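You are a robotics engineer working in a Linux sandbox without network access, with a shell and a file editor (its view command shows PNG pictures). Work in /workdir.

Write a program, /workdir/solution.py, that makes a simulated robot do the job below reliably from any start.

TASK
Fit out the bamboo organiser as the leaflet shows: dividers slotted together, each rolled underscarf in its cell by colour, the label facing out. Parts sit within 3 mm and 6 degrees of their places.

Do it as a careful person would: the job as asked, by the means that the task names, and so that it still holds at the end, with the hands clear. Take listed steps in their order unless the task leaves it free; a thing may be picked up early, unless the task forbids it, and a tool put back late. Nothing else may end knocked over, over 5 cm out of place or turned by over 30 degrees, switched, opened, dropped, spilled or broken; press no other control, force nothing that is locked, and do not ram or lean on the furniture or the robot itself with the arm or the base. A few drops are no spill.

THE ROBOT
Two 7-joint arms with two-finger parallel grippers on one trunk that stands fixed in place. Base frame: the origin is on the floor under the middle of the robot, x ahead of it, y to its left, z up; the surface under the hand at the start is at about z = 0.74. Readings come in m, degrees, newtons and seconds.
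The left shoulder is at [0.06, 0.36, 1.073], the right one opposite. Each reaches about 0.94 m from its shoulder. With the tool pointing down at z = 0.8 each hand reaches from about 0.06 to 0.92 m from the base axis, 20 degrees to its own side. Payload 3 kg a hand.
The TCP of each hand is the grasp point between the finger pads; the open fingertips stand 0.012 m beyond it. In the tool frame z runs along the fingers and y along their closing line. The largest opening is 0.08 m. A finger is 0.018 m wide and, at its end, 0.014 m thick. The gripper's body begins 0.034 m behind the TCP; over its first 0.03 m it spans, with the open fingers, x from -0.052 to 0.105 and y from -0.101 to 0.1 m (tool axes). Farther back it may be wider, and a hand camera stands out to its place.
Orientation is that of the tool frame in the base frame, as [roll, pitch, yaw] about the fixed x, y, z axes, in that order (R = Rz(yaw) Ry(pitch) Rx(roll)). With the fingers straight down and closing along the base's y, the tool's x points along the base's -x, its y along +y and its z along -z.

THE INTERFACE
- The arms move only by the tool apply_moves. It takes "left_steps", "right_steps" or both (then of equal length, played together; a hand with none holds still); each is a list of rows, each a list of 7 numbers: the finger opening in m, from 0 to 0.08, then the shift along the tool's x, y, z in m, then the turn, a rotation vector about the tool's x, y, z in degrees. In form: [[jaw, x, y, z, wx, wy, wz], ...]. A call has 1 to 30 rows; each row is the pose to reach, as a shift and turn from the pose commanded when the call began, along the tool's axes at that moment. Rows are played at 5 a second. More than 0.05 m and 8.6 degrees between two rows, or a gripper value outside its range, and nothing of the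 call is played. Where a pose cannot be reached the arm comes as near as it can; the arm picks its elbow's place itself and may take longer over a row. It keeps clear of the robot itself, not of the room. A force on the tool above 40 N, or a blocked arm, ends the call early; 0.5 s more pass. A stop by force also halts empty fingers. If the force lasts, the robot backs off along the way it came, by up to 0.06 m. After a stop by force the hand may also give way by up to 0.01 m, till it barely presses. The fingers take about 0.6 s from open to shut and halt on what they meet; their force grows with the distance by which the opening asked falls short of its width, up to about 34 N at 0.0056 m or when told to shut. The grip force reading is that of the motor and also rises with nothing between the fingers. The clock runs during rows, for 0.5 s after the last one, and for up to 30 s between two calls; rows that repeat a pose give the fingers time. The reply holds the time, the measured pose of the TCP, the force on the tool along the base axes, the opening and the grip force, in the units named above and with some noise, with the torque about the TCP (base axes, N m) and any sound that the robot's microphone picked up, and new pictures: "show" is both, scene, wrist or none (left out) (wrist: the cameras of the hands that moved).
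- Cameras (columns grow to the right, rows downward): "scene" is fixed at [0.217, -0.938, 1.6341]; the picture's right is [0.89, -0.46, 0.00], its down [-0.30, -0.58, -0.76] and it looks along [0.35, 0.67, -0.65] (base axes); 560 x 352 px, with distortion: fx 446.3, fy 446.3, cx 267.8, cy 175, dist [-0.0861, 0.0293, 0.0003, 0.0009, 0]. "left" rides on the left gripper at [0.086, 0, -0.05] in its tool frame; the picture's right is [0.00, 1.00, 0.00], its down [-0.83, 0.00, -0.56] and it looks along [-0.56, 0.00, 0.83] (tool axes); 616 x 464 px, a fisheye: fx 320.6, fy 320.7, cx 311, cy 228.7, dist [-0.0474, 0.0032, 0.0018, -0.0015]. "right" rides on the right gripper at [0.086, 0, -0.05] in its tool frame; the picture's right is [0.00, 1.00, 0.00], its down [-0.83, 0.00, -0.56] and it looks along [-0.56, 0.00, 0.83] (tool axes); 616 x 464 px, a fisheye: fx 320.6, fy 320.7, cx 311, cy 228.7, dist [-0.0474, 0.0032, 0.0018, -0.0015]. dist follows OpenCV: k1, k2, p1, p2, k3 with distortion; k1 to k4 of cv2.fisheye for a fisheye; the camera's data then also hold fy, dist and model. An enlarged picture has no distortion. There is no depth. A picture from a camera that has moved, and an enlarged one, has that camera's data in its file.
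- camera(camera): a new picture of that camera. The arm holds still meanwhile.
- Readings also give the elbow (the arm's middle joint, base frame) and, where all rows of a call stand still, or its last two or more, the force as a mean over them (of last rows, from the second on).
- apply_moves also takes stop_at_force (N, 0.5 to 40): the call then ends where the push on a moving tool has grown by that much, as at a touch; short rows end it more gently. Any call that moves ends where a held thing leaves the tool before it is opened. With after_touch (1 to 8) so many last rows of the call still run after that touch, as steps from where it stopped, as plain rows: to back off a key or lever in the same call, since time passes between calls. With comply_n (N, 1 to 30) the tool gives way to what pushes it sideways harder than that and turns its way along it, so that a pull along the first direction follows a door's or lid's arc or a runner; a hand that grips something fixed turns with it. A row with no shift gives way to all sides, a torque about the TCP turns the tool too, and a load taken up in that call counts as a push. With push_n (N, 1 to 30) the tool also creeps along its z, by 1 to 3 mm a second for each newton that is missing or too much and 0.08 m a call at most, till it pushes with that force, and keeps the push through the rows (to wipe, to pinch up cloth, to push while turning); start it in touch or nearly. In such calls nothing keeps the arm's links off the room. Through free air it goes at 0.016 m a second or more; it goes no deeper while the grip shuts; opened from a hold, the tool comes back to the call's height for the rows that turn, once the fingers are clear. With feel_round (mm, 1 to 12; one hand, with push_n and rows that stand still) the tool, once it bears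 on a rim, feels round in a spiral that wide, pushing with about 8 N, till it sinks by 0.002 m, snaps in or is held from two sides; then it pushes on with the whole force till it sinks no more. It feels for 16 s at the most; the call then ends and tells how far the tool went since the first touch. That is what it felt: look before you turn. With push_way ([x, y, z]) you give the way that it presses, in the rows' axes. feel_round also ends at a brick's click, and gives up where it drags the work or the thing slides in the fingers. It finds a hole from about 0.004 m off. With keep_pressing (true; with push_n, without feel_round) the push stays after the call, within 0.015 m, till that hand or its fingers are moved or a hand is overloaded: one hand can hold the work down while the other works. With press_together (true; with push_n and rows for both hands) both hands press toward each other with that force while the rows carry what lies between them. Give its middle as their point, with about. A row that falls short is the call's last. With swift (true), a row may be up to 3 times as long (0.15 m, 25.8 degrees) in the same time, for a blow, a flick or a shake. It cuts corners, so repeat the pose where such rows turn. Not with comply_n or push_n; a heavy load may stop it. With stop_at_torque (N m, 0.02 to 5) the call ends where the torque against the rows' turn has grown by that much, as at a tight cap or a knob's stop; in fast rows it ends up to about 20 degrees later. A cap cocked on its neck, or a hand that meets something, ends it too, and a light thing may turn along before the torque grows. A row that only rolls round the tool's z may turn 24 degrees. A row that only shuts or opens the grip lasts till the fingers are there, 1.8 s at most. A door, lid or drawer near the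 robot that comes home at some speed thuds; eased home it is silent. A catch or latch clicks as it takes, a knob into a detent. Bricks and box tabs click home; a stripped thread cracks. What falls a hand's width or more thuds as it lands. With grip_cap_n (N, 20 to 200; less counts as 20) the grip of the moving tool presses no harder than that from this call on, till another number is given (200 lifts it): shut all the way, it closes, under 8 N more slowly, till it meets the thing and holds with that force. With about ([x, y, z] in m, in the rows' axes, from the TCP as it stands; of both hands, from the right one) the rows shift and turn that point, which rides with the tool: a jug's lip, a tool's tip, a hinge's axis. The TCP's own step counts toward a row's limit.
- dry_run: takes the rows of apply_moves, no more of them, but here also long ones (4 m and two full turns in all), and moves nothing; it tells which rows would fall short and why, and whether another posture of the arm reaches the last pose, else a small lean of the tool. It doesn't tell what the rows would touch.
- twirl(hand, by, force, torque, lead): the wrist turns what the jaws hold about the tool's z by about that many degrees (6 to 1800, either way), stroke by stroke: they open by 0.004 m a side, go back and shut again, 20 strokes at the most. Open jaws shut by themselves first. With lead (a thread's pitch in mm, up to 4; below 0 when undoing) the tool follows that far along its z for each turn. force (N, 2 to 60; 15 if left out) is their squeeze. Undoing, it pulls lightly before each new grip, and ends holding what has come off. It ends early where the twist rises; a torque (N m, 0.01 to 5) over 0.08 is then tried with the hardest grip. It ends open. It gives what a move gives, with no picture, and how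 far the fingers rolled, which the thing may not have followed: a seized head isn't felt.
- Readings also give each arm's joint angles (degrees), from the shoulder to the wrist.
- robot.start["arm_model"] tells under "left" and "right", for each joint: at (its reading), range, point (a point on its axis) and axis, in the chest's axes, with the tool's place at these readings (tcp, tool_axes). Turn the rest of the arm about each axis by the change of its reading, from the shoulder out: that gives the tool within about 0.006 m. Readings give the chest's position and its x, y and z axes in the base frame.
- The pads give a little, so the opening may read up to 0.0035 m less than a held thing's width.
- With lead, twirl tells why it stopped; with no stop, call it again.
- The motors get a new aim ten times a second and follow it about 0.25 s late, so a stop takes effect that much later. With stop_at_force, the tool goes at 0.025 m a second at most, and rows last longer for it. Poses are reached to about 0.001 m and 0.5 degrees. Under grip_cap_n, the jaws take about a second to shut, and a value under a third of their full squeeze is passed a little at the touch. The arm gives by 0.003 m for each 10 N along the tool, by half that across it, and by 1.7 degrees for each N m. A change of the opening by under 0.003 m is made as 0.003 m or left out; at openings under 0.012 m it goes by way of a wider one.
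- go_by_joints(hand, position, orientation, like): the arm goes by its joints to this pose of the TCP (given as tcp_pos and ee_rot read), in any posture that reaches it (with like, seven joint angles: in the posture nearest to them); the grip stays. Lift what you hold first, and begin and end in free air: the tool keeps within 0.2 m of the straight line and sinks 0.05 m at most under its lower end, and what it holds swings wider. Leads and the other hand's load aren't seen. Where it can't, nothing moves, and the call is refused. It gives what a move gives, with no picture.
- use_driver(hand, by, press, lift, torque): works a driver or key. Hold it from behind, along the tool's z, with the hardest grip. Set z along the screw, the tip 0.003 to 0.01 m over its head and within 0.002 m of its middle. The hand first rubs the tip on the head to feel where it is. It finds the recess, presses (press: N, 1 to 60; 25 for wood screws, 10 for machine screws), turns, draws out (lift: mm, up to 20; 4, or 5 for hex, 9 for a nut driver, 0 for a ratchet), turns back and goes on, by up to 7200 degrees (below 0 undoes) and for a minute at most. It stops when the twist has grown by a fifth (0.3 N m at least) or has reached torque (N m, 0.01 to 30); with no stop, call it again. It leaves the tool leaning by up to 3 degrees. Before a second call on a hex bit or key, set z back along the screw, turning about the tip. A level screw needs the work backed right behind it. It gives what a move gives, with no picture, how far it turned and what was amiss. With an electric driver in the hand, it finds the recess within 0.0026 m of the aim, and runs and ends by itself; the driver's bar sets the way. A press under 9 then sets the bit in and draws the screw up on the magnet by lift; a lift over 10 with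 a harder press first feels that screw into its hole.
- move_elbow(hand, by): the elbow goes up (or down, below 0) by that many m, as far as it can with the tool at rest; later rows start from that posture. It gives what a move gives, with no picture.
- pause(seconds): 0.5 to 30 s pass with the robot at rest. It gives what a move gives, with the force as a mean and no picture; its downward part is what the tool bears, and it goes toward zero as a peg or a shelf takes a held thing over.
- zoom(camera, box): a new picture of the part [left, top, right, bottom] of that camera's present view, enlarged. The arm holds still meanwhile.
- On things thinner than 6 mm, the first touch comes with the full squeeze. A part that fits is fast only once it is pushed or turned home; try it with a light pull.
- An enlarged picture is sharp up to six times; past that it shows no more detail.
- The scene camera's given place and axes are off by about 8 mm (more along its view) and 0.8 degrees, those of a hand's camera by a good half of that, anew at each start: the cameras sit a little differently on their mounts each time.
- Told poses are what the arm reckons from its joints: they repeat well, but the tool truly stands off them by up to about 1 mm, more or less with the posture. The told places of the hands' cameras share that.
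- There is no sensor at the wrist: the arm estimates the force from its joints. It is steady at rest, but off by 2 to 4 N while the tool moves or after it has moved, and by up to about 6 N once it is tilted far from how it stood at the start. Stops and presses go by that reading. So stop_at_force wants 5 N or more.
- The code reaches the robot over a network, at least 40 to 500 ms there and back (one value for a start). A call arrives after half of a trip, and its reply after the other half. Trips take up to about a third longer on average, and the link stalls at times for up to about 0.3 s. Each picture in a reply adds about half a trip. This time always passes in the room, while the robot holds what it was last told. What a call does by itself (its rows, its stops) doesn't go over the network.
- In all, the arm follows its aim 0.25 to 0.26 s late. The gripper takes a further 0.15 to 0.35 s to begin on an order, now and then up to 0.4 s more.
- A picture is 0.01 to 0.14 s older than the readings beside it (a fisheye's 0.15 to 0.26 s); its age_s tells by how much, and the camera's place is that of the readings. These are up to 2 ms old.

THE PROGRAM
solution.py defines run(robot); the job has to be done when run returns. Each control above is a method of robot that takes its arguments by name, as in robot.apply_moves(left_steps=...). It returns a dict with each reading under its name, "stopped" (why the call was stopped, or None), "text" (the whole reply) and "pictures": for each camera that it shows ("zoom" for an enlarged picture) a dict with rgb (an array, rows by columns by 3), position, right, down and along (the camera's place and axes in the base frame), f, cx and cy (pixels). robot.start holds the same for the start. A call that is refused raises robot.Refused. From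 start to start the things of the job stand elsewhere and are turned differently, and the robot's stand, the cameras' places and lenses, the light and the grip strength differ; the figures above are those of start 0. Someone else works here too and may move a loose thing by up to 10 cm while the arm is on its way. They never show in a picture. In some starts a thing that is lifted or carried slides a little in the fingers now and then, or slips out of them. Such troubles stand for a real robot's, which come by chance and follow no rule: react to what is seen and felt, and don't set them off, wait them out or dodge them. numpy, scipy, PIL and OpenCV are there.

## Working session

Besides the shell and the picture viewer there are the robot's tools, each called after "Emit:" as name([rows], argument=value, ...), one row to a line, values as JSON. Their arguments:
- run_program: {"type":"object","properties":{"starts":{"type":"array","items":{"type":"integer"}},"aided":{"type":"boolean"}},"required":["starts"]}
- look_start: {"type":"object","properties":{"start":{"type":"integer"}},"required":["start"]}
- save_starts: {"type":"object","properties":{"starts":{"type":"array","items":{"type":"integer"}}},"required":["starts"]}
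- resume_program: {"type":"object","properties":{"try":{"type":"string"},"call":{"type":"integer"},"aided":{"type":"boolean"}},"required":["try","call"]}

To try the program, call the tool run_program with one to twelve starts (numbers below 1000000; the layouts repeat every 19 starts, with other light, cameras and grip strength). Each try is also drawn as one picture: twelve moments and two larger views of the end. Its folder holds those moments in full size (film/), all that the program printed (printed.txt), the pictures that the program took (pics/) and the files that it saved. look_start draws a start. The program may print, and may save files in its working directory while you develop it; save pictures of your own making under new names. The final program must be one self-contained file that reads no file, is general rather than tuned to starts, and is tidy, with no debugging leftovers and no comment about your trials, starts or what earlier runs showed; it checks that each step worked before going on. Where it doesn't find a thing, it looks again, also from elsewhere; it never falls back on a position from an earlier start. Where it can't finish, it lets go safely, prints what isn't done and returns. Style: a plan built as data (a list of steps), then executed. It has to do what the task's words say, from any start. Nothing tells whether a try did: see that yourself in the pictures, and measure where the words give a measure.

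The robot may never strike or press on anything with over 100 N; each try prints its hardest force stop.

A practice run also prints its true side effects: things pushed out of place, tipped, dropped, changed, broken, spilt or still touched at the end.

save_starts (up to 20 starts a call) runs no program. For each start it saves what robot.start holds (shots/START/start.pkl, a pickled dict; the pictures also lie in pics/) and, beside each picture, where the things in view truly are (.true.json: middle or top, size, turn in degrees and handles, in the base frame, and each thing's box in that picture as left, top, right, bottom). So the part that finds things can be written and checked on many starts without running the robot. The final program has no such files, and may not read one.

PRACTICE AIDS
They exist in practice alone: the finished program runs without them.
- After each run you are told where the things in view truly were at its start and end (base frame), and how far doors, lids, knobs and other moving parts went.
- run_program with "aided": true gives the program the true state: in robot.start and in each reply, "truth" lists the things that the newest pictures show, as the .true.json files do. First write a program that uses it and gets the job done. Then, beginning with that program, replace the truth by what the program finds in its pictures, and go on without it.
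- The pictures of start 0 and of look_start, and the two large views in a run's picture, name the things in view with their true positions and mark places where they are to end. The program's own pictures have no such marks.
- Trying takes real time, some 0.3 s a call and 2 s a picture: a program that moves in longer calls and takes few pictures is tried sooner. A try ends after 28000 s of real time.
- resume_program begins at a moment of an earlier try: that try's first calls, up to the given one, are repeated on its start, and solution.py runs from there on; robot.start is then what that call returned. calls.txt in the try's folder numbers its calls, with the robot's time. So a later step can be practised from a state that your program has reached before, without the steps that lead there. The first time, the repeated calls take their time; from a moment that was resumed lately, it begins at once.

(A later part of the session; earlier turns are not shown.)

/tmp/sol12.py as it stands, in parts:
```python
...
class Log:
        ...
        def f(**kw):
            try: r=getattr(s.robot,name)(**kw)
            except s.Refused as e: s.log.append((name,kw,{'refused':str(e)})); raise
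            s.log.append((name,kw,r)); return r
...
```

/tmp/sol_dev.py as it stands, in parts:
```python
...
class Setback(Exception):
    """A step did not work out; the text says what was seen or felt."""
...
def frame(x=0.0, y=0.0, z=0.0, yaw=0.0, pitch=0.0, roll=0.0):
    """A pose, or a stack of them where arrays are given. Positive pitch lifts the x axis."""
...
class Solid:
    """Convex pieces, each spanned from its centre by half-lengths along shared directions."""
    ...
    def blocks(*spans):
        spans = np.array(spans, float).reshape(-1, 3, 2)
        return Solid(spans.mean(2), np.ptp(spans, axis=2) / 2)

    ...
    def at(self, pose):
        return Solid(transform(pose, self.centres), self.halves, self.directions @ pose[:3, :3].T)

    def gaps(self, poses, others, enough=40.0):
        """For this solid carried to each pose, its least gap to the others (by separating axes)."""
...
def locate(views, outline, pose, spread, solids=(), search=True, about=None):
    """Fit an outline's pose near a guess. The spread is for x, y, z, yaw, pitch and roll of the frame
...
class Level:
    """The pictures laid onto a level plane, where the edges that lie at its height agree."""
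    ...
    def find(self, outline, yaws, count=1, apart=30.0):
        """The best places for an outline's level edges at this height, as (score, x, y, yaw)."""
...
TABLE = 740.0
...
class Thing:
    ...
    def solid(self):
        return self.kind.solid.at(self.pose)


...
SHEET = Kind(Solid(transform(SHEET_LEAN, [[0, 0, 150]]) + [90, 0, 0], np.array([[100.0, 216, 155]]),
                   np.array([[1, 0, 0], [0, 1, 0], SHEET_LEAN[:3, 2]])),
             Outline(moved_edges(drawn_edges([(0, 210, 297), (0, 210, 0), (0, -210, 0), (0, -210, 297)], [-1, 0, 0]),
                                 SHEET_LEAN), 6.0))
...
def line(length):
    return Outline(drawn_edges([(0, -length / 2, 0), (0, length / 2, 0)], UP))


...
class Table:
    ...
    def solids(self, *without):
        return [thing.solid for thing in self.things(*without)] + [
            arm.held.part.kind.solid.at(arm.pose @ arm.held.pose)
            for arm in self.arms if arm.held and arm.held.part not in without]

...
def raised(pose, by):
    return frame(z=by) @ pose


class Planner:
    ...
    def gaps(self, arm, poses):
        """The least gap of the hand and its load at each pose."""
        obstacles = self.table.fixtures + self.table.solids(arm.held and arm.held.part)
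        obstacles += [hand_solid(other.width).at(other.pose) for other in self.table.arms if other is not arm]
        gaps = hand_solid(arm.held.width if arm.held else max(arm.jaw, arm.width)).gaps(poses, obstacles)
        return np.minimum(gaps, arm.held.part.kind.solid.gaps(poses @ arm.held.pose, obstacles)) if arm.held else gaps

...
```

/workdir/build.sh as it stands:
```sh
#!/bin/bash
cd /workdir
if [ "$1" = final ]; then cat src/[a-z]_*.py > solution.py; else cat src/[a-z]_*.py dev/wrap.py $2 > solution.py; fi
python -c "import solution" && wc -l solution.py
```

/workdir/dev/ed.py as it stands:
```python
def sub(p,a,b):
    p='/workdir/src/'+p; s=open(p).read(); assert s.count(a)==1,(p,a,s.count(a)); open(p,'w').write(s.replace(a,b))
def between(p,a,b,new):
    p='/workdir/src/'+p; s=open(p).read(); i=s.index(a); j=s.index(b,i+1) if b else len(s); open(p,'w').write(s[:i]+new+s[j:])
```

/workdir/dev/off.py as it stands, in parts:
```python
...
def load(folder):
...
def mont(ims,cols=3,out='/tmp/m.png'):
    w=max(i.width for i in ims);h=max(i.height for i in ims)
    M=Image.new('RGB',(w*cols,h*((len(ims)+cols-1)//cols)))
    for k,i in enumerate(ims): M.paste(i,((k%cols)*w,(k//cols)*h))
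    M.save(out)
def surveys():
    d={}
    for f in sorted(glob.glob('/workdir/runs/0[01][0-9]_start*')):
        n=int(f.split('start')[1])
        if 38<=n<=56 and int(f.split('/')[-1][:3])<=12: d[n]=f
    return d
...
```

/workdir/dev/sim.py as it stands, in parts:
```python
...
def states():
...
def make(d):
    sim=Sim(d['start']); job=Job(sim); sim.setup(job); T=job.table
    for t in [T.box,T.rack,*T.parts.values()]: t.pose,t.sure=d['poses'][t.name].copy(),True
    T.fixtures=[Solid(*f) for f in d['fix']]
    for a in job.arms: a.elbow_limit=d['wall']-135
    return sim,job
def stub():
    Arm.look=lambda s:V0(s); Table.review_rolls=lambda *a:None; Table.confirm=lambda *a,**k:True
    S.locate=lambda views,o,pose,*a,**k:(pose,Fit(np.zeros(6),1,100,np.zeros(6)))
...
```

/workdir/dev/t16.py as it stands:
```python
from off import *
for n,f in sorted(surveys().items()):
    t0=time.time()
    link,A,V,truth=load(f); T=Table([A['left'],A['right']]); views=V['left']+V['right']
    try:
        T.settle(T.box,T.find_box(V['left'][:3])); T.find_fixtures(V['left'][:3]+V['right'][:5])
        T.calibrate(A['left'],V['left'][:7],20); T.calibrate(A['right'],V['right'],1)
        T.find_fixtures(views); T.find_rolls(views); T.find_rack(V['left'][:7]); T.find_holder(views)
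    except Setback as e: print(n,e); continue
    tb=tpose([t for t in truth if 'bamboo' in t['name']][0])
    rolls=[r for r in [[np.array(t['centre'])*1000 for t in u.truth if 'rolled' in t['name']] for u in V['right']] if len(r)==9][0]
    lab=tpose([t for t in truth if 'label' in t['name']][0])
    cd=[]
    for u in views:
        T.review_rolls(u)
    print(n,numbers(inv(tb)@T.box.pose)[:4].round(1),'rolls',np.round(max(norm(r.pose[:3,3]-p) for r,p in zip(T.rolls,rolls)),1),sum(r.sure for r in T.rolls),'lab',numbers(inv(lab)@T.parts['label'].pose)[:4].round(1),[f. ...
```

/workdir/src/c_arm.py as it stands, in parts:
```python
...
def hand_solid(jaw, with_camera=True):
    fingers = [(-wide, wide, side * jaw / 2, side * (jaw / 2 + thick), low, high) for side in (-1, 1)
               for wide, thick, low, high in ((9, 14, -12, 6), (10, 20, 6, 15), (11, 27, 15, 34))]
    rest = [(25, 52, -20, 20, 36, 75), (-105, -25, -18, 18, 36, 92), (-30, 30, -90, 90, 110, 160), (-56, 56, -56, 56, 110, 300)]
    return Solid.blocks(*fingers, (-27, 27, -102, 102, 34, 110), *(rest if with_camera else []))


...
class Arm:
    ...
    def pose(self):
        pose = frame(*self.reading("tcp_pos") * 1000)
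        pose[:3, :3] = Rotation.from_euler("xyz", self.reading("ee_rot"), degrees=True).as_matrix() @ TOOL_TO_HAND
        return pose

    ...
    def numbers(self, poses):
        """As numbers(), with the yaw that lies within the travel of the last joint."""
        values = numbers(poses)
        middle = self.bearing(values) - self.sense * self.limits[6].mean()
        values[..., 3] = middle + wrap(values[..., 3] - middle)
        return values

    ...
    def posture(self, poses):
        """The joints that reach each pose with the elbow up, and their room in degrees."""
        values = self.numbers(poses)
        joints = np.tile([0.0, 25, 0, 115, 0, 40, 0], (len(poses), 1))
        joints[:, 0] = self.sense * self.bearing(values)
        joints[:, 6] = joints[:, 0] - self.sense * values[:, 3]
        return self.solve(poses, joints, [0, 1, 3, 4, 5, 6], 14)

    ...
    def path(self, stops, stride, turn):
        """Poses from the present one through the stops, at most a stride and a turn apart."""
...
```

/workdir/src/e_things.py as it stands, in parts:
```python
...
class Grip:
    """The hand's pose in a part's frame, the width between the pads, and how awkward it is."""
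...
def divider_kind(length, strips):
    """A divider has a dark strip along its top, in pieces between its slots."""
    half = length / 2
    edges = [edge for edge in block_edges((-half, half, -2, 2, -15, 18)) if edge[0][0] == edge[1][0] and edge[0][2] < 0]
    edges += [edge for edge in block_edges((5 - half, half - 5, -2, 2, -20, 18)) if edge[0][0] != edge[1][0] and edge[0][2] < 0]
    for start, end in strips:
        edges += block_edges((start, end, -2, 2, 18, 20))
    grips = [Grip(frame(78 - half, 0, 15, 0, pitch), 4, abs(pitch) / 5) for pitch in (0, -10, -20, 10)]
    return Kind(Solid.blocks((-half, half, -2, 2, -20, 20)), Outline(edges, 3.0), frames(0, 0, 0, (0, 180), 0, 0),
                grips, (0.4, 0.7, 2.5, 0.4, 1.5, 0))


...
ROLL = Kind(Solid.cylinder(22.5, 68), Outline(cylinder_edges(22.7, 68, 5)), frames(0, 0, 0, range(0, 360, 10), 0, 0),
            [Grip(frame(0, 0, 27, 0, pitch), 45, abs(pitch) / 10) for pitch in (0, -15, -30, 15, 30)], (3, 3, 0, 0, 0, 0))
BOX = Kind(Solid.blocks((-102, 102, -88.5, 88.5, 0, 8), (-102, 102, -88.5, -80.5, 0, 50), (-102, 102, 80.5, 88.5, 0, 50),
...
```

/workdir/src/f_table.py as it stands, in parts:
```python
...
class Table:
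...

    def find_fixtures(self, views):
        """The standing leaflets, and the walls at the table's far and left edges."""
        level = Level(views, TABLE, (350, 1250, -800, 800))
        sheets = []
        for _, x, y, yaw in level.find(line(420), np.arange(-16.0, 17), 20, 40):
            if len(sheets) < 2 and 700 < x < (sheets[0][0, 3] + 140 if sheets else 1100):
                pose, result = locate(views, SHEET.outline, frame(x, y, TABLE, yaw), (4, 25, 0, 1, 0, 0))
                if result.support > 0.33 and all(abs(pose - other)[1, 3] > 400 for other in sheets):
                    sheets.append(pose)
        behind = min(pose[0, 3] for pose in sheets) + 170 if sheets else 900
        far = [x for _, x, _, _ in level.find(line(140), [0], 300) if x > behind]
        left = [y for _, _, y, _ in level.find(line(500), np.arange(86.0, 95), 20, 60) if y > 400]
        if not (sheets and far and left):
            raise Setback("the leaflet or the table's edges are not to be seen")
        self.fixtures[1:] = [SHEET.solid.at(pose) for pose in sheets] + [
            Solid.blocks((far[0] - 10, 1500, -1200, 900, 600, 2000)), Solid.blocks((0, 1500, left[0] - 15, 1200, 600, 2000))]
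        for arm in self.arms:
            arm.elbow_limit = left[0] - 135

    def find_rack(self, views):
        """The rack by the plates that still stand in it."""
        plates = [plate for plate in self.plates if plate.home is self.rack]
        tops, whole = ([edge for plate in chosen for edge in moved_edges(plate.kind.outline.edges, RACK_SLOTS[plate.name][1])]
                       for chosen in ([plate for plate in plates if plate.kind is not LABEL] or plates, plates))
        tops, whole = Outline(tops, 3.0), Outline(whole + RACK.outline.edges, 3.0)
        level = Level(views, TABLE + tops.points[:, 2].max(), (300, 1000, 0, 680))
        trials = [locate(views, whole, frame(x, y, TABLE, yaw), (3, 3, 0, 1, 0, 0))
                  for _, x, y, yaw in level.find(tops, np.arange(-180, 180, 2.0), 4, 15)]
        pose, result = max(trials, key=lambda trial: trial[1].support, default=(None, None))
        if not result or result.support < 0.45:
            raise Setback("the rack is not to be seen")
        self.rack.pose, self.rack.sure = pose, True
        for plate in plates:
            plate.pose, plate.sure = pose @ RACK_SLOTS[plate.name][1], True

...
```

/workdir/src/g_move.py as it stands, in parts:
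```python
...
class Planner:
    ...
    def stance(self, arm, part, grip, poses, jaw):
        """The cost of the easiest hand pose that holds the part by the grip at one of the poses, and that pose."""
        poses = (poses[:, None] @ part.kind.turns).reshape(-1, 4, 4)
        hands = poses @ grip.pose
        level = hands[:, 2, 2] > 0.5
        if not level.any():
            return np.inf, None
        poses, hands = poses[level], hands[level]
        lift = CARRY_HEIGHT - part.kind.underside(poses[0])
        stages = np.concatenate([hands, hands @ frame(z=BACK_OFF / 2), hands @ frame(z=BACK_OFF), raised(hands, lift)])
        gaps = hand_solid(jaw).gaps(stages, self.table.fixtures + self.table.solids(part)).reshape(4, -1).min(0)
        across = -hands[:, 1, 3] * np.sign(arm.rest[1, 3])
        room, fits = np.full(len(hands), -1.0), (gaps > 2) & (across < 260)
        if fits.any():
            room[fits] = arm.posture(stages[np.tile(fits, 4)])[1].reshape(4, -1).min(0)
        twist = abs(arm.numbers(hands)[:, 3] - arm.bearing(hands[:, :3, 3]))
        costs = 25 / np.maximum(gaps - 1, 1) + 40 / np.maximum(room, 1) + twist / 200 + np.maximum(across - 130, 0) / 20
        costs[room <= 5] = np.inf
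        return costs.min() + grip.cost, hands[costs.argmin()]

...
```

```bash
cd /workdir && python - <<'E'
import sys; sys.path.insert(0,'/workdir/dev')
from off import *
link,A,V,truth=load(surveys()[54])
ims=[Image.fromarray(link.robot.start['pictures']['scene']['rgb'])]+[Image.fromarray((u.rgb*1.2).clip(0,255).astype(np.uint8)) for u in V['left'][2:3]]
print([numbers(u.hand) for u in V['left']])
mont(ims[:6],2)
D=pickle.load(open('/workdir/dev/states.pkl','rb'))
for n,d in D.items(): print(n,d['wall'],numbers(d['poses']['rack'])[[0,1,3]],numbers(d['poses']['first long divider'])[[0,1]],numbers(d['poses']['box'])[[0,1,3]])
E
```

```text
[array([ 510.8,  355. , 1016. ,   -0.1,   -0. ,   -0. ]), array([ 539.3,  110.3, 1049.9,   -0.1,   -0. ,    0. ]), array([ 559.8,  329.9, 1020.4,   -0.1,   -0. ,    0. ]), array([ 656.5,  153.7,  912.2, -154.8,   -7.9,    0.1]), array([670.5, 198.2, 940.7, -64.9,  14. ,   0.1]), array([728.3, 187.4, 916.8,  25. , -15.9,   0.2]), array([713.2, 148. , 940. , 145.2,  14.3,   0.1]), array([689.2, 392.8, 923.3,  72. ,  20. ,   0.2]), array([747.3, 427. , 897. , -17.7, -13.9,  -0.3])]
38 546.0 [569.12 330.82  -3.13] [573.27 406.71] [648.43  67.09 162.89]
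39 546.0 [620.07 284.76  27.73] [584.7  352.03] [572.16  48.    -8.3 ]
40 596.0 [712.43 387.78  -8.02] [723.04 463.04] [711.85 111.71 -41.37]
41 546.0 [706.97 328.24  20.23] [680.69 399.55] [665.5   57.28 -14.08]
42 596.0 [631.69 358.6  -22.48] [660.75 428.83] [709.74 125.38 -76.04]
43 528.0 [707.8  310.42 -12.3 ] [724.   384.67] [714.75  74.64 -24.37]
44 546.0 [707.77 335.81   7.98] [697.22 411.08] [708.89  52.43 150.45]
45 628.0 [493.01 426.13  -8.2 ] [503.84 501.36] [610.54 150.61  80.51]
46 646.0 [689.42 395.4  -34.65] [732.63 457.92] [715.32 157.64 -85.75]
47 544.0 [612.55 258.69 -25.73] [645.54 327.16] [ 634.58   31.05 -101.48]
48 546.0 [758.26 337.44  26.06] [724.87 405.71] [736.95  77.23 -19.44]
49 528.0 [601.47 328.14  19.01] [576.71 400.  ] [550.76  55.32 107.92]
50 548.0 [627.55 313.29  14.18] [608.92 386.98] [658.21  71.65 169.79]
51 546.0 [766.77 333.6   16.56] [745.11 406.45] [669.26  64.85  81.76]
54 626.0 [703.7 437.7 -18. ] [727.19 509.98] [684.67 166.52  25.  ]
56 546.0 [664.68 333.5  -16.02] [685.66 406.55] [601.96  63.28 -97.69]
```

View /tmp/m.png

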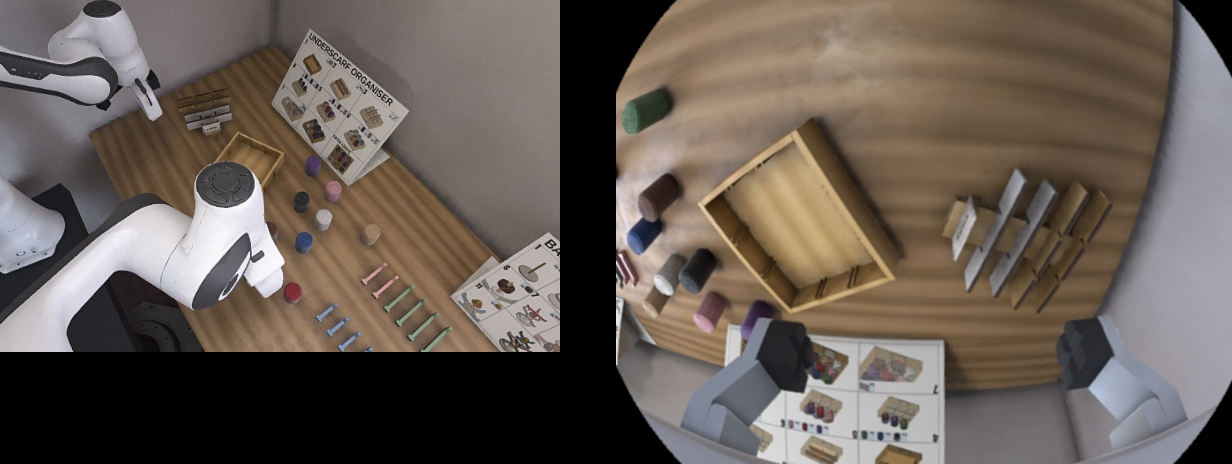

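```bash
cd /workdir && cat > dev/s3.py <<'E'
from sim import *
D=states(); stub()
sim,job=make(D[38]); T=job.table; part=T.parts['tan roll']; arm=job.right
print([ (f.centres[0]-[90+68,0,0]).round() for f in T.fixtures[1:3]])
for p in (0,8,15,22,30,-15):
  for yaw in (-60,-30,-20,-10,0,10,20,30,60,90,-90,180):
    h=(part.pose@frame(yaw=yaw)@frame(0,0,27,0,p))[None]
    st=np.concatenate([h,h@frame(z=25),h@frame(z=50),raised(h,92)])
    g=hand_solid(61).gaps(st,T.fixtures+T.solids(part)); J,r=arm.posture(st)
    if g[0]>-3: print(p,yaw,g.round(),r.round(),J[0].round())
print(arm.limits)
E
python dev/s3.py
```

```text
[array([824.,  45., 874.]), array([ 825., -573.,  874.])]
0 -60 [14. 17. 17. 22.] [-1. -1. -1. -1.] [ 5. 76.  0. 35. -0. 69. 65.]
0 -90 [ 9.  9.  9. 10.] [-1. -1. -1. -1.] [ 5. 76.  0. 35. -0. 69. 95.]
8 -60 [14. 22. 21. 27.] [-1. -1. -1. -1.] [ 7. 77.  0. 35. -8. 66. 70.]
8 -30 [-3.  5.  5. 10.] [-2.  9. 14.  7.] [ 6. 81.  0. 28. -5. 65. 38.]
8 -90 [-2. -6. -7.  6.] [-1. -1. -1. -1.] [  7.  76.   0.  35.  -8.  70. 100.]
15 -60 [ 9.  6.  5. 16.] [-1.  3. 10.  2.] [  8.  87.   0.  16. -15.  71.  72.]
15 -30 [0. 0. 0. 9.] [21. 26. 30. 25.] [  7.  69.   0.  51. -12.  48.  44.]
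30 -20 [-0. -0.  5. 13.] [36. 41. 46. 44.] [  5.  63.   0.  69. -31.  24.  51.]
-15 60 [ 5. 11. 12.  5.] [-1. -1. -1. -1.] [  8.  75.   0.  35. -11.  79. -49.]
[[-164.  164.]
 [ -99.   99.]
 [-164.  164.]
 [   6.  174.]
 [-164.  164.]
 [ -33.  179.]
 [-209.  119.]]
```

```bash
cd /workdir && python - <<'E'
import sys; sys.path.insert(0,'dev')
from ed import *
sub('e_things.py',"for pitch in (0, -15, -30, 15, 30)]","for pitch in (0, -15, -30, 10, 20, 30)]")
sub('e_things.py',"grips = [Grip(frame(78 - half, 0, 15, 0, pitch), 4, abs(pitch) / 5) for pitch in (0, -10, -20, 10)]",
 "grips = [Grip(frame(78 - half + aside, 0, 15, 0, pitch), 4, abs(pitch) / 5 + aside / 10)\n             for aside in (0, 55) for pitch in (0, -10, -20, 10)]")
sub('f_table.py',"left[0] - 15,","left[0] - 6,")
E
rm dev/states.pkl; time python dev/t16.py; python dev/sim.py
```

```text
38 [ 0.7  0.9 -1.  -0.1] rolls 1.6 9 lab [-1.  -1.1  0.  -0.1] [[983.0, 44.0], [983.0, -573.0]] 561.0 9
39 [-0.3  0.4 -0.  -0.3] rolls 1.1 9 lab [-1.1  1.   0.  -0.3] [[1002.0, 124.0], [1035.0, -624.0]] 561.0 10
40 [ 0.4 -0.1 -0.4 -0.4] rolls 1.5 9 lab [-0.9 -0.4  0.  -0. ] [[1036.0, 59.0], [1085.0, -576.0]] 611.0 10
41 [-0.3  0.7  0.5 -0.1] rolls 0.8 9 lab [-0.8 -0.8  0.   0.2] [[1038.0, -17.0], [1086.0, -628.0]] 561.0 10
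42 [ 1.2 -0.2  0.2  0. ] rolls 1.9 9 lab [-0.6  0.4  0.  -0.5] [[1024.0, 79.0], [1085.0, -581.0]] 611.0 11
43 [-0.3  0.1  0.4 -0.3] rolls 2.5 9 lab [-0.1 -0.5  0.  -0.3] [[1029.0, 40.0], [1037.0, -576.0]] 561.0 10
44 [-1.2 -0.1  0.3  0.5] rolls 2.6 9 lab [-0.6 -0.3  0.  -0. ] [[1035.0, 46.0], [1035.0, -629.0]] 561.0 9
45 [ 0.1  0.1 -0.4 -0.5] rolls 1.3 9 lab [ 0.2  0.1  0.  -0.2] [[950.0, 236.0], [985.0, -631.0]] 643.0 9
46 [ 0.6 -0.1 -0.9  0.3] rolls 1.3 9 lab [ 0.9 -0.8  0.   0.4] [[1016.0, 56.0], [1033.0, -631.0]] 661.0 9
47 [-0.6 -0.  -0.2 -0.4] rolls 1.4 9 lab [-0.1 -0.6  0.   0.3] [[983.0, 107.0], [1035.0, -572.0]] 559.0 9
48 [ 0.1 -0.1  0.5 -0.4] rolls 1.9 9 lab [-0.1  0.4  0.   0. ] [[1063.0, 93.0], [1086.0, -572.0]] 561.0 9
49 [ 0.2  0.9 -1.  -0.1] rolls 1.3 9 lab [-0.9 -0.2  0.   0. ] [[915.0, 134.0], [984.0, -624.0]] 543.0 9
50 [ 0.4 -0.   0.1 -0.2] rolls 1.1 9 lab [ 0.1 -0.1  0.   0.2] [[1010.0, 105.0], [1034.0, -624.0]] 563.0 10
51 [ 0.3  0.4 -0.4 -0.2] rolls 0.8 9 lab [-0.2  0.6  0.  -0.5] [[1004.0, -51.0], [1035.0, -620.0]] 561.0 9
54 [-0.7 -0.7 -0.5  0. ] rolls 2.0 9 lab [ 0.3 -2.3  0.   0.1] [[1086.0, 143.0], [1084.0, -590.0]] 641.0 10
56 [-0.5 -0.7  0.4  0.3] rolls 0.8 9 lab [-1.   0.1  0.   0.1] [[963.0, -6.0], [984.0, -626.0]] 563.0 10
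38 L L L L R R R R R R R10 [fit the tan roll: neither hand can bring the tan roll to its place] L L calls 121 gj 2 elbow -138 6
39 L L L L R R R-15 L R R R R R L calls 124 gj 2 elbow -170 5
40 L L L L L R L R L R R10 L R R L L calls 145 gj 2 elbow -195 8
41 L L L L R R R10 R R R R R R L calls 121 gj 0 elbow -169 5
42 L L L L L R L R19 L-15 R10 L L R L L calls 138 gj 2 elbow -188 7
43 L L L L L R10 L29 R R L R R R L calls 125 gj 2 elbow -139 5
44 L L L L R R R R10 R R R-15 R10 L L calls 123 gj 2 elbow -170 5
45 L L L L L R R R R L R R L L calls 123 gj 0 elbow -230 5
46 L L L L L R-30 L L10 L L L R L L calls 126 gj 3 elbow -244 6
47 L L L L L R R R R R R R19 R L calls 121 gj 0 elbow -172 5
48 L L L L L R19 R L R10 R10 L R R10 R10 L calls 134 gj 2 elbow -143 6
49 L L L L R R R R R R R R10 L L calls 131 gj 1 elbow -139 5
50 L L L L L R R R R R R10 R10 L L calls 121 gj 0 elbow -158 5
51 L L L L R R R R R L R R L L calls 123 gj 2 elbow -162 5
54 L L L L L L L R19 L L-30 L R R10 L L calls 132 gj 1 elbow -210 6
56 L L L L L R R R R R R R R L calls 121 gj 0 elbow -170 5
real	2m33.256s
user	3m27.349s
sys	0m7.469s
```

```bash
cd /workdir && cat > dev/s3.py <<'E'
from sim import *
D=states(); stub()
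sim,job=make(D[38]); T=job.table; part=T.parts['tan roll']; arm=job.right
for p in (10,15,20,25,30):
  for yaw in range(-70,1,10):
    h=(part.pose@frame(yaw=yaw)@frame(0,0,27,0,p))[None]
    st=np.concatenate([h,h@frame(z=25),h@frame(z=50),raised(h,92)])
    H=hand_solid(61)
    g=H.gaps(st,T.fixtures+T.solids(part)); J,r=arm.posture(st)
    per=[(k,j,round(Solid(H.centres[k:k+1],H.halves[k:k+1]).gaps(st[:1],[f])[0])) for k in range(len(H.centres)) for j,f in enumerate(T.fixtures)]
    if g[0]>-3: print(p,yaw,g.round(),r.round(),J[0].round(),[x for x in per if x[2]<6])
E
python dev/s3.py; python - <<'E'
import sys; sys.path.insert(0,'/workdir/dev')
from off import *
link,A,V,truth=load(surveys()[38])
ims=[Image.fromarray((u.rgb*1.2).clip(0,255).astype(np.uint8)) for u in V['right'][2:3]]
mont(ims[:6],1)
E
```

```text
10 -70 [ 2.  6. 17. 32.] [-1. -1. -1. -1.] [  7.  77.   0.  35. -10.  67.  81.] [(8, 1, 2)]
10 -60 [13. 16. 15. 23.] [-1. -1. -6. -1.] [  7.  80.   0.  28. -10.  68.  71.] []
10 -50 [13.  9.  6. 15.] [-1.  4. 10.  2.] [ 7. 87.  0. 17. -9. 71. 59.] []
10 -40 [ 6.  3.  3. 11.] [ 4. 12. 17. 11.] [ 7. 78.  0. 34. -8. 62. 50.] []
10 -30 [-1.  3.  3.  9.] [10. 17. 21. 15.] [ 6. 74.  0. 40. -7. 57. 40.] [(6, 1, 3), (6, 2, -1)]
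15 -70 [-2.  2.  6. 24.] [-1. -1. -1. -1.] [  8.  77.   0.  35. -16.  66.  84.] [(8, 1, -2)]
15 -60 [ 7.  5.  4. 15.] [-11.   5.  11.   5.] [  8.  86.   0.  19. -15.  70.  73.] []
15 -50 [ 6.  1. -3. 11.] [10. 16. 21. 16.] [  7.  75.   0.  40. -15.  58.  65.] []
15 -40 [ 0. -2. -2.  9.] [17. 23. 27. 21.] [  7.  71.   0.  47. -14.  52.  55.] [(6, 1, 0)]
15 -30 [-0. -0. -0.  8.] [22. 27. 31. 26.] [  7.  69.   0.  52. -12.  48.  44.] [(6, 1, 0), (6, 2, 3)]
20 -50 [ -1.  -7. -10.   7.] [17. 23. 27. 22.] [  8.  71.   0.  47. -21.  52.  70.] [(6, 1, 0), (9, 1, -1)]
25 -20 [-1. -0.  5. 13.] [36. 41. 45. 41.] [  6.  63.   0.  66. -22.  30.  43.] [(6, 1, 0), (6, 2, -1)]
30 -20 [-1. -1.  5. 13.] [37. 42. 46. 44.] [  5.  62.   0.  69. -32.  24.  52.] [(6, 1, -1), (6, 2, 3)]
```

View /tmp/m.png

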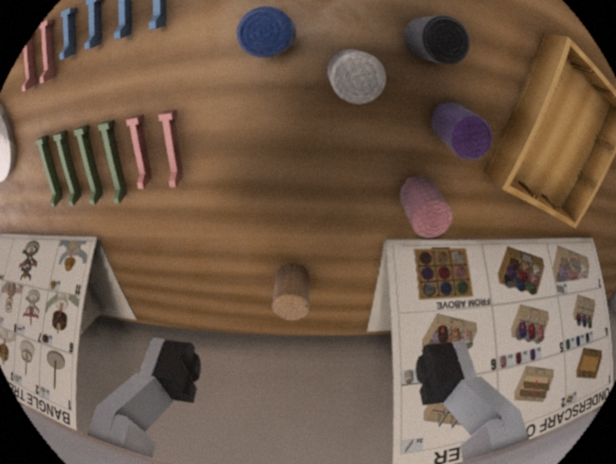

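```bash
cd /workdir && python - <<'E'
import sys; sys.path.insert(0,'dev')
from ed import *
between('f_table.py',"    def find_fixtures","    def find_rack",'''    def find_fixtures(self, views):
        """The standing leaflet, and the walls at the table's far and left edges."""
        level = Level(views, TABLE, (350, 1250, -500, 800))
        feet = (frame(x, y, TABLE, yaw) for _, x, y, yaw in level.find(line(420), np.arange(-16.0, 17), 20, 40) if 700 < x < 1100)
        fits = (locate(views, SHEET.outline, foot, (4, 25, 0, 1, 0, 0)) for foot in feet)
        sheet = next((pose for pose, result in fits if result.support > 0.33), None)
        if sheet is None:
            raise Setback("the leaflet is not to be seen")
        far = [x for _, x, _, _ in level.find(line(140), [0], 300) if x > sheet[0, 3] + 170]
        left = [y for _, _, y, _ in level.find(line(500), np.arange(86.0, 95), 20, 60) if y > 400]
        if not (far and left):
            raise Setback("the table's edges are not to be seen")
        self.fixtures[1:] = [SHEET.solid.at(sheet), Solid.blocks((far[0] - 10, 1500, -1200, 900, 600, 2000)),
                             Solid.blocks((0, 1500, left[0] - 6, 1200, 600, 2000))]
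        for arm in self.arms:
            arm.elbow_limit = left[0] - 135

''')
sub('g_move.py',"(gaps > 2) & (across < 260)","(gaps > 2) & (across < 260) & (hands[:, 1, 3] > -500)")
E
rm dev/states.pkl; python dev/sim.py; python - <<'E'
import pickle,numpy as np
D=pickle.load(open('/workdir/dev/states.pkl','rb'))
for n,d in D.items(): print(n,d['wall'],d['fix'][1][0].round(),(d['fix'][2][0]-d['fix'][2][1])[0,0])
E
```

```text
38 L L L L R R R R R R R10 R10 L L calls 130 gj 2 elbow -138 5
39 L L L L R R R-15 L R R R R R L calls 124 gj 2 elbow -170 5
40 L L L L L R L R L R R10 L R R L L calls 145 gj 2 elbow -195 7
41 L L L L R R R10 R R R R R R L calls 121 gj 0 elbow -169 5
42 L L L L L R L R19 L-15 R10 L L R L L calls 138 gj 2 elbow -188 6
43 L L L L L R10 L29 R R L R R R L calls 125 gj 2 elbow -139 5
44 L L L L R R R R10 R R R-15 R10 L L calls 123 gj 2 elbow -170 5
45 L L L L L R R R R L R R L L calls 123 gj 0 elbow -230 5
46 L L L L L R-30 L L10 L L L R L L calls 126 gj 3 elbow -244 5
47 L L L L L R R R R R R R19 R L calls 121 gj 0 elbow -172 5
48 L L L L L R19 R L R10 R10 L R R10 R10 L calls 134 gj 2 elbow -143 6
49 L L L L R R R R R R R R10 L L calls 131 gj 1 elbow -139 5
50 L L L L L R R R R R R10 R10 L L calls 121 gj 0 elbow -158 5
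51 L L L L R R R R R L R R L L calls 123 gj 2 elbow -162 5
54 L L L L L L L R19 L L-30 L R R10 L L calls 132 gj 1 elbow -210 6
56 L L L L L R R R R R R R R L calls 121 gj 0 elbow -170 5
38 546.0 [[983.  44. 874.]] 1018.0
39 546.0 [[1002.  124.  874.]] 1068.0
40 596.0 [[1036.   59.  874.]] 1118.0
41 546.0 [[1038.  -17.  874.]] 1120.0
42 596.0 [[1024.   79.  874.]] 1118.0
43 546.0 [[1029.   40.  874.]] 1068.0
44 546.0 [[1035.   46.  874.]] 1068.0
45 628.0 [[950. 236. 874.]] 1018.0
46 646.0 [[1016.   56.  874.]] 1068.0
47 544.0 [[983. 107. 874.]] 1068.0
48 546.0 [[1063.   93.  874.]] 1120.0
49 528.0 [[915. 134. 874.]] 1014.0
50 548.0 [[1010.  105.  874.]] 1068.0
51 546.0 [[1004.  -51.  874.]] 1070.0
54 626.0 [[1086.  143.  874.]] 1118.0
56 548.0 [[963.  -6. 874.]] 1018.0
```

```bash
cd /workdir && ./build.sh dev
```

```text
1205 solution.py
```

Emit:
run_program(starts=[0,3,2,4], aided=true)

```text
start 0: the program ran to its end; ended at 508 s after 238 calls; force stops 0; side effects: none; picture: runs/013_start0/film.png
truly, at the start (base frame, m): bamboo organiser middle [0.65, 0.07, 0.765], turned 163.0 degrees; long divider middle [0.574, 0.408, 0.765], turned -3.0 degrees; short divider middle [0.57, 0.332, 0.765], turned -3.0 degrees; long divider middle [0.572, 0.37, 0.765], turned -3.0 degrees; short divider middle [0.568, 0.294, 0.765], turned -3.0 degrees; label card middle [0.566, 0.256, 0.768], turned -3.0 degrees; rolled underscarf middle [0.617, -0.222, 0.774], turned 69.0 degrees; rolled underscarf middle [0.884, -0.284, 0.774], turned -144.0 degrees; rolled underscarf middle [0.457, -0.083, 0.774], turned -155.0 degrees; rolled underscarf middle [0.754, -0.133, 0.774], turned -22.0 degrees; rolled underscarf middle [0.39, -0.292, 0.774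], turned 158.0 degrees; rolled underscarf middle [0.663, -0.108, 0.774], turned -28.0 degrees; rolled underscarf middle [0.427, -0.163, 0.774], turned -180.0 degrees; rolled underscarf middle [0.577, -0.298, 0.774], turned 164.0 degrees; rolled underscarf middle [0.574, -0.147, 0.774], turned 79.0 degrees; divider rack middle [0.57, 0.332, 0.748], turned -93.0 degrees
truly, at the end (base frame, m): bamboo organiser middle [0.65, 0.069, 0.765], turned 163.0 degrees; long divider middle [0.657, 0.093, 0.768], turned -17.0 degrees; short divider middle [0.68, 0.057, 0.768], turned -107.0 degrees; long divider middle [0.641, 0.04, 0.768], turned -17.0 degrees; short divider middle [0.619, 0.076, 0.768], turned -107.0 degrees; label card middle [0.675, 0.153, 0.775], turned 163.0 degrees; rolled underscarf middle [0.726, 0.101, 0.782], turned 113.0 degrees; rolled underscarf middle [0.884, -0.284, 0.774], turned -144.0 degrees; rolled underscarf middle [0.604, 0.138, 0.782], turned -173.0 degrees; rolled underscarf middle [0.711, 0.049, 0.782], turned 21.0 degrees; rolled underscarf middle [0.65, 0.066, 0.782], turned -178.0 degrees; rolled underscarf middle [0.588, 0.085, 0.782], turned -56.0 degrees; rolled underscarf middle [0.695, -0.004, 0.782], turned 153.0 degrees; rolled underscarf middle [0.634, 0.013, 0.782], turned 156.0 degrees; rolled underscarf middle [0.572, 0.033, 0.782], turned 132.0 degrees; short arm middle [0.524, -0.415, 0.754], turned 0.0 degrees
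#102 fit the second short divider: the second short divider does not go in
#109 fit the second short divider: the fingers did not close on the second short divider
#203 fit the tan roll: there is no clear way for the right hand
#203 fit the tan roll: there is no clear way for the right hand
#238 cpu 18 real 316

start 3: the program ran to its end; ended at 522 s after 227 calls; force stops 0; side effects: none; picture: runs/013_start3/film.png
truly, at the start (base frame, m): bamboo organiser middle [0.665, 0.054, 0.765], turned -14.0 degrees; long divider middle [0.681, 0.4, 0.765], turned 20.0 degrees; short divider middle [0.708, 0.329, 0.765], turned 20.0 degrees; long divider middle [0.694, 0.365, 0.765], turned 20.0 degrees; short divider middle [0.721, 0.293, 0.765], turned 20.0 degrees; label card middle [0.734, 0.258, 0.768], turned 20.0 degrees; rolled underscarf middle [0.684, -0.252, 0.774], turned 77.0 degrees; rolled underscarf middle [0.764, -0.357, 0.774], turned 82.0 degrees; rolled underscarf middle [0.565, -0.164, 0.774], turned 165.0 degrees; rolled underscarf middle [0.8, -0.136, 0.774], turned -132.0 degrees; rolled underscarf middle [0.569, -0.347, 0.774], turned 73.0 degrees; rolled underscarf middle [0.656, -0.127, 0.774], turned 2.0 degrees; rolled underscarf middle [0.569, -0.241, 0.774], turned -19.0 degrees; rolled underscarf middle [0.659, -0.348, 0.774], turned 1.0 degrees; rolled underscarf middle [0.796, -0.231, 0.774], turned 110.0 degrees; short arm middle [0.624, -0.415, 0.754], turned 0.0 degrees
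truly, at the end (base frame, m): bamboo organiser middle [0.665, 0.054, 0.765], turned -14.0 degrees; long divider middle [0.659, 0.031, 0.768], turned -14.0 degrees; short divider middle [0.635, 0.065, 0.768], turned -104.0 degrees; long divider middle [0.673, 0.084, 0.768], turned -14.0 degrees; short divider middle [0.697, 0.049, 0.768], turned -104.0 degrees; label card middle [0.645, -0.03, 0.775], turned -14.0 degrees; rolled underscarf middle [0.59, 0.019, 0.782], turned 122.0 degrees; rolled underscarf middle [0.651, 0.002, 0.782], turned 81.0 degrees; rolled underscarf middle [0.715, -0.012, 0.782], turned -179.0 degrees; rolled underscarf middle [0.604, 0.074, 0.782], turned -126.0 degrees; rolled underscarf middle [0.666, 0.058, 0.782], turned 111.0 degrees; rolled underscarf middle [0.728, 0.041, 0.782], turned 18.0 degrees; rolled underscarf middle [0.617, 0.127, 0.782], turned -13.0 degrees; rolled underscarf middle [0.68, 0.11, 0.782], turned 16.0 degrees; rolled underscarf middle [0.742, 0.095, 0.782], turned 177.0 degrees
#195 fit the tan roll: the tan roll does not go in
#200 fit the tan roll: the tan roll is not where it was
#227 cpu 18 real 313

start 2: the program ran to its end; ended at 560 s after 227 calls; force stops 0; side effects: none; picture: runs/013_start2/film.png
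truly, at the start (base frame, m): bamboo organiser middle [0.71, 0.11, 0.765], turned -41.0 degrees; long divider middle [0.724, 0.464, 0.765], turned -8.0 degrees; short divider middle [0.713, 0.388, 0.765], turned -8.0 degrees; long divider middle [0.719, 0.426, 0.765], turned -8.0 degrees; short divider middle [0.708, 0.351, 0.765], turned -8.0 degrees; label card middle [0.703, 0.313, 0.768], turned -8.0 degrees; rolled underscarf middle [0.709, -0.186, 0.774], turned 77.0 degrees; rolled underscarf middle [0.846, -0.275, 0.774], turned 139.0 degrees; rolled underscarf middle [0.509, 0.012, 0.774], turned -163.0 degrees; rolled underscarf middle [0.79, -0.085, 0.774], turned -116.0 degrees; rolled underscarf middle [0.594, -0.228, 0.774], turned 140.0 degrees; rolled underscarf middle [0.662, -0.111, 0.774], turned 64.0 degrees; rolled underscarf middle [0.468, -0.086, 0.774], turned 60.0 degrees; rolled underscarf middle [0.683, -0.284, 0.774], turned -69.0 degrees; rolled underscarf middle [0.81, -0.179, 0.774], turned 82.0 degrees; divider rack middle [0.713, 0.388, 0.748], turned -98.0 degrees
truly, at the end (base frame, m): bamboo organiser middle [0.71, 0.11, 0.765], turned -41.0 degrees; long divider middle [0.694, 0.092, 0.768], turned -41.0 degrees; short divider middle [0.688, 0.133, 0.768], turned -132.0 degrees; long divider middle [0.73, 0.133, 0.768], turned -41.0 degrees; short divider middle [0.736, 0.092, 0.768], turned 49.0 degrees; label card middle [0.653, 0.045, 0.775], turned -42.0 degrees; rolled underscarf middle [0.628, 0.113, 0.782], turned 106.0 degrees; rolled underscarf middle [0.676, 0.071, 0.782], turned 137.0 degrees; rolled underscarf middle [0.725, 0.028, 0.782], turned -134.0 degrees; rolled underscarf middle [0.665, 0.156, 0.782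], turned -97.0 degrees; rolled underscarf middle [0.712, 0.113, 0.782], turned -141.0 degrees; rolled underscarf middle [0.76, 0.07, 0.782], turned 113.0 degrees; rolled underscarf middle [0.702, 0.195, 0.782], turned 99.0 degrees; rolled underscarf middle [0.75, 0.153, 0.782], turned -60.0 degrees; rolled underscarf middle [0.797, 0.11, 0.782], turned 60.0 degrees
#227 cpu 19 real 308

start 4: the program ran to its end; ended at 602 s after 227 calls; force stops 0; side effects: none; picture: runs/013_start4/film.png
truly, at the start (base frame, m): bamboo organiser middle [0.707, 0.126, 0.765], turned -76.0 degrees; long divider middle [0.661, 0.429, 0.765], turned -22.0 degrees; short divider middle [0.632, 0.359, 0.765], turned -22.0 degrees; long divider middle [0.647, 0.394, 0.765], turned -22.0 degrees; short divider middle [0.618, 0.324, 0.765], turned -22.0 degrees; label card middle [0.603, 0.289, 0.768], turned -22.0 degrees; rolled underscarf middle [0.631, -0.13, 0.774], turned -92.0 degrees; rolled underscarf middle [0.825, -0.272, 0.774], turned 155.0 degrees; rolled underscarf middle [0.466, -0.021, 0.774], turned 97.0 degrees; rolled underscarf middle [0.787, -0.064, 0.774], turned -155.0 degrees; rolled underscarf middle [0.638, -0.295, 0.774], turned -114.0 degrees; rolled underscarf middle [0.63, -0.045, 0.774], turned -132.0 degrees; rolled underscarf middle [0.5, -0.141, 0.774], turned 128.0 degrees; rolled underscarf middle [0.722, -0.252, 0.774], turned 85.0 degrees; rolled underscarf middle [0.78, -0.137, 0.774], turned 91.0 degrees; short arm middle [0.624, -0.365, 0.754], turned 0.0 degrees
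truly, at the end (base frame, m): bamboo organiser middle [0.707, 0.126, 0.765], turned -76.0 degrees; long divider middle [0.684, 0.12, 0.768], turned -76.0 degrees; short divider middle [0.703, 0.158, 0.768], turned 14.0 degrees; long divider middle [0.737, 0.133, 0.768], turned -76.0 degrees; short divider middle [0.718, 0.095, 0.768], turned 14.0 degrees; label card middle [0.623, 0.104, 0.775], turned -76.0 degrees; rolled underscarf middle [0.642, 0.175, 0.782], turned -68.0 degrees; rolled underscarf middle [0.658, 0.114, 0.782], turned -161.0 degrees; rolled underscarf middle [0.673, 0.05, 0.782], turned 111.0 degrees; rolled underscarf middle [0.695, 0.19, 0.782], turned 49.0 degrees; rolled underscarf middle [0.709, 0.127, 0.782], turned -70.0 degrees; rolled underscarf middle [0.725, 0.064, 0.782], turned -77.0 degrees; rolled underscarf middle [0.748, 0.201, 0.782], turned 142.0 degrees; rolled underscarf middle [0.764, 0.139, 0.782], turned 150.0 degrees; rolled underscarf middle [0.78, 0.08, 0.782], turned 85.0 degrees
#227 cpu 19 real 322
```

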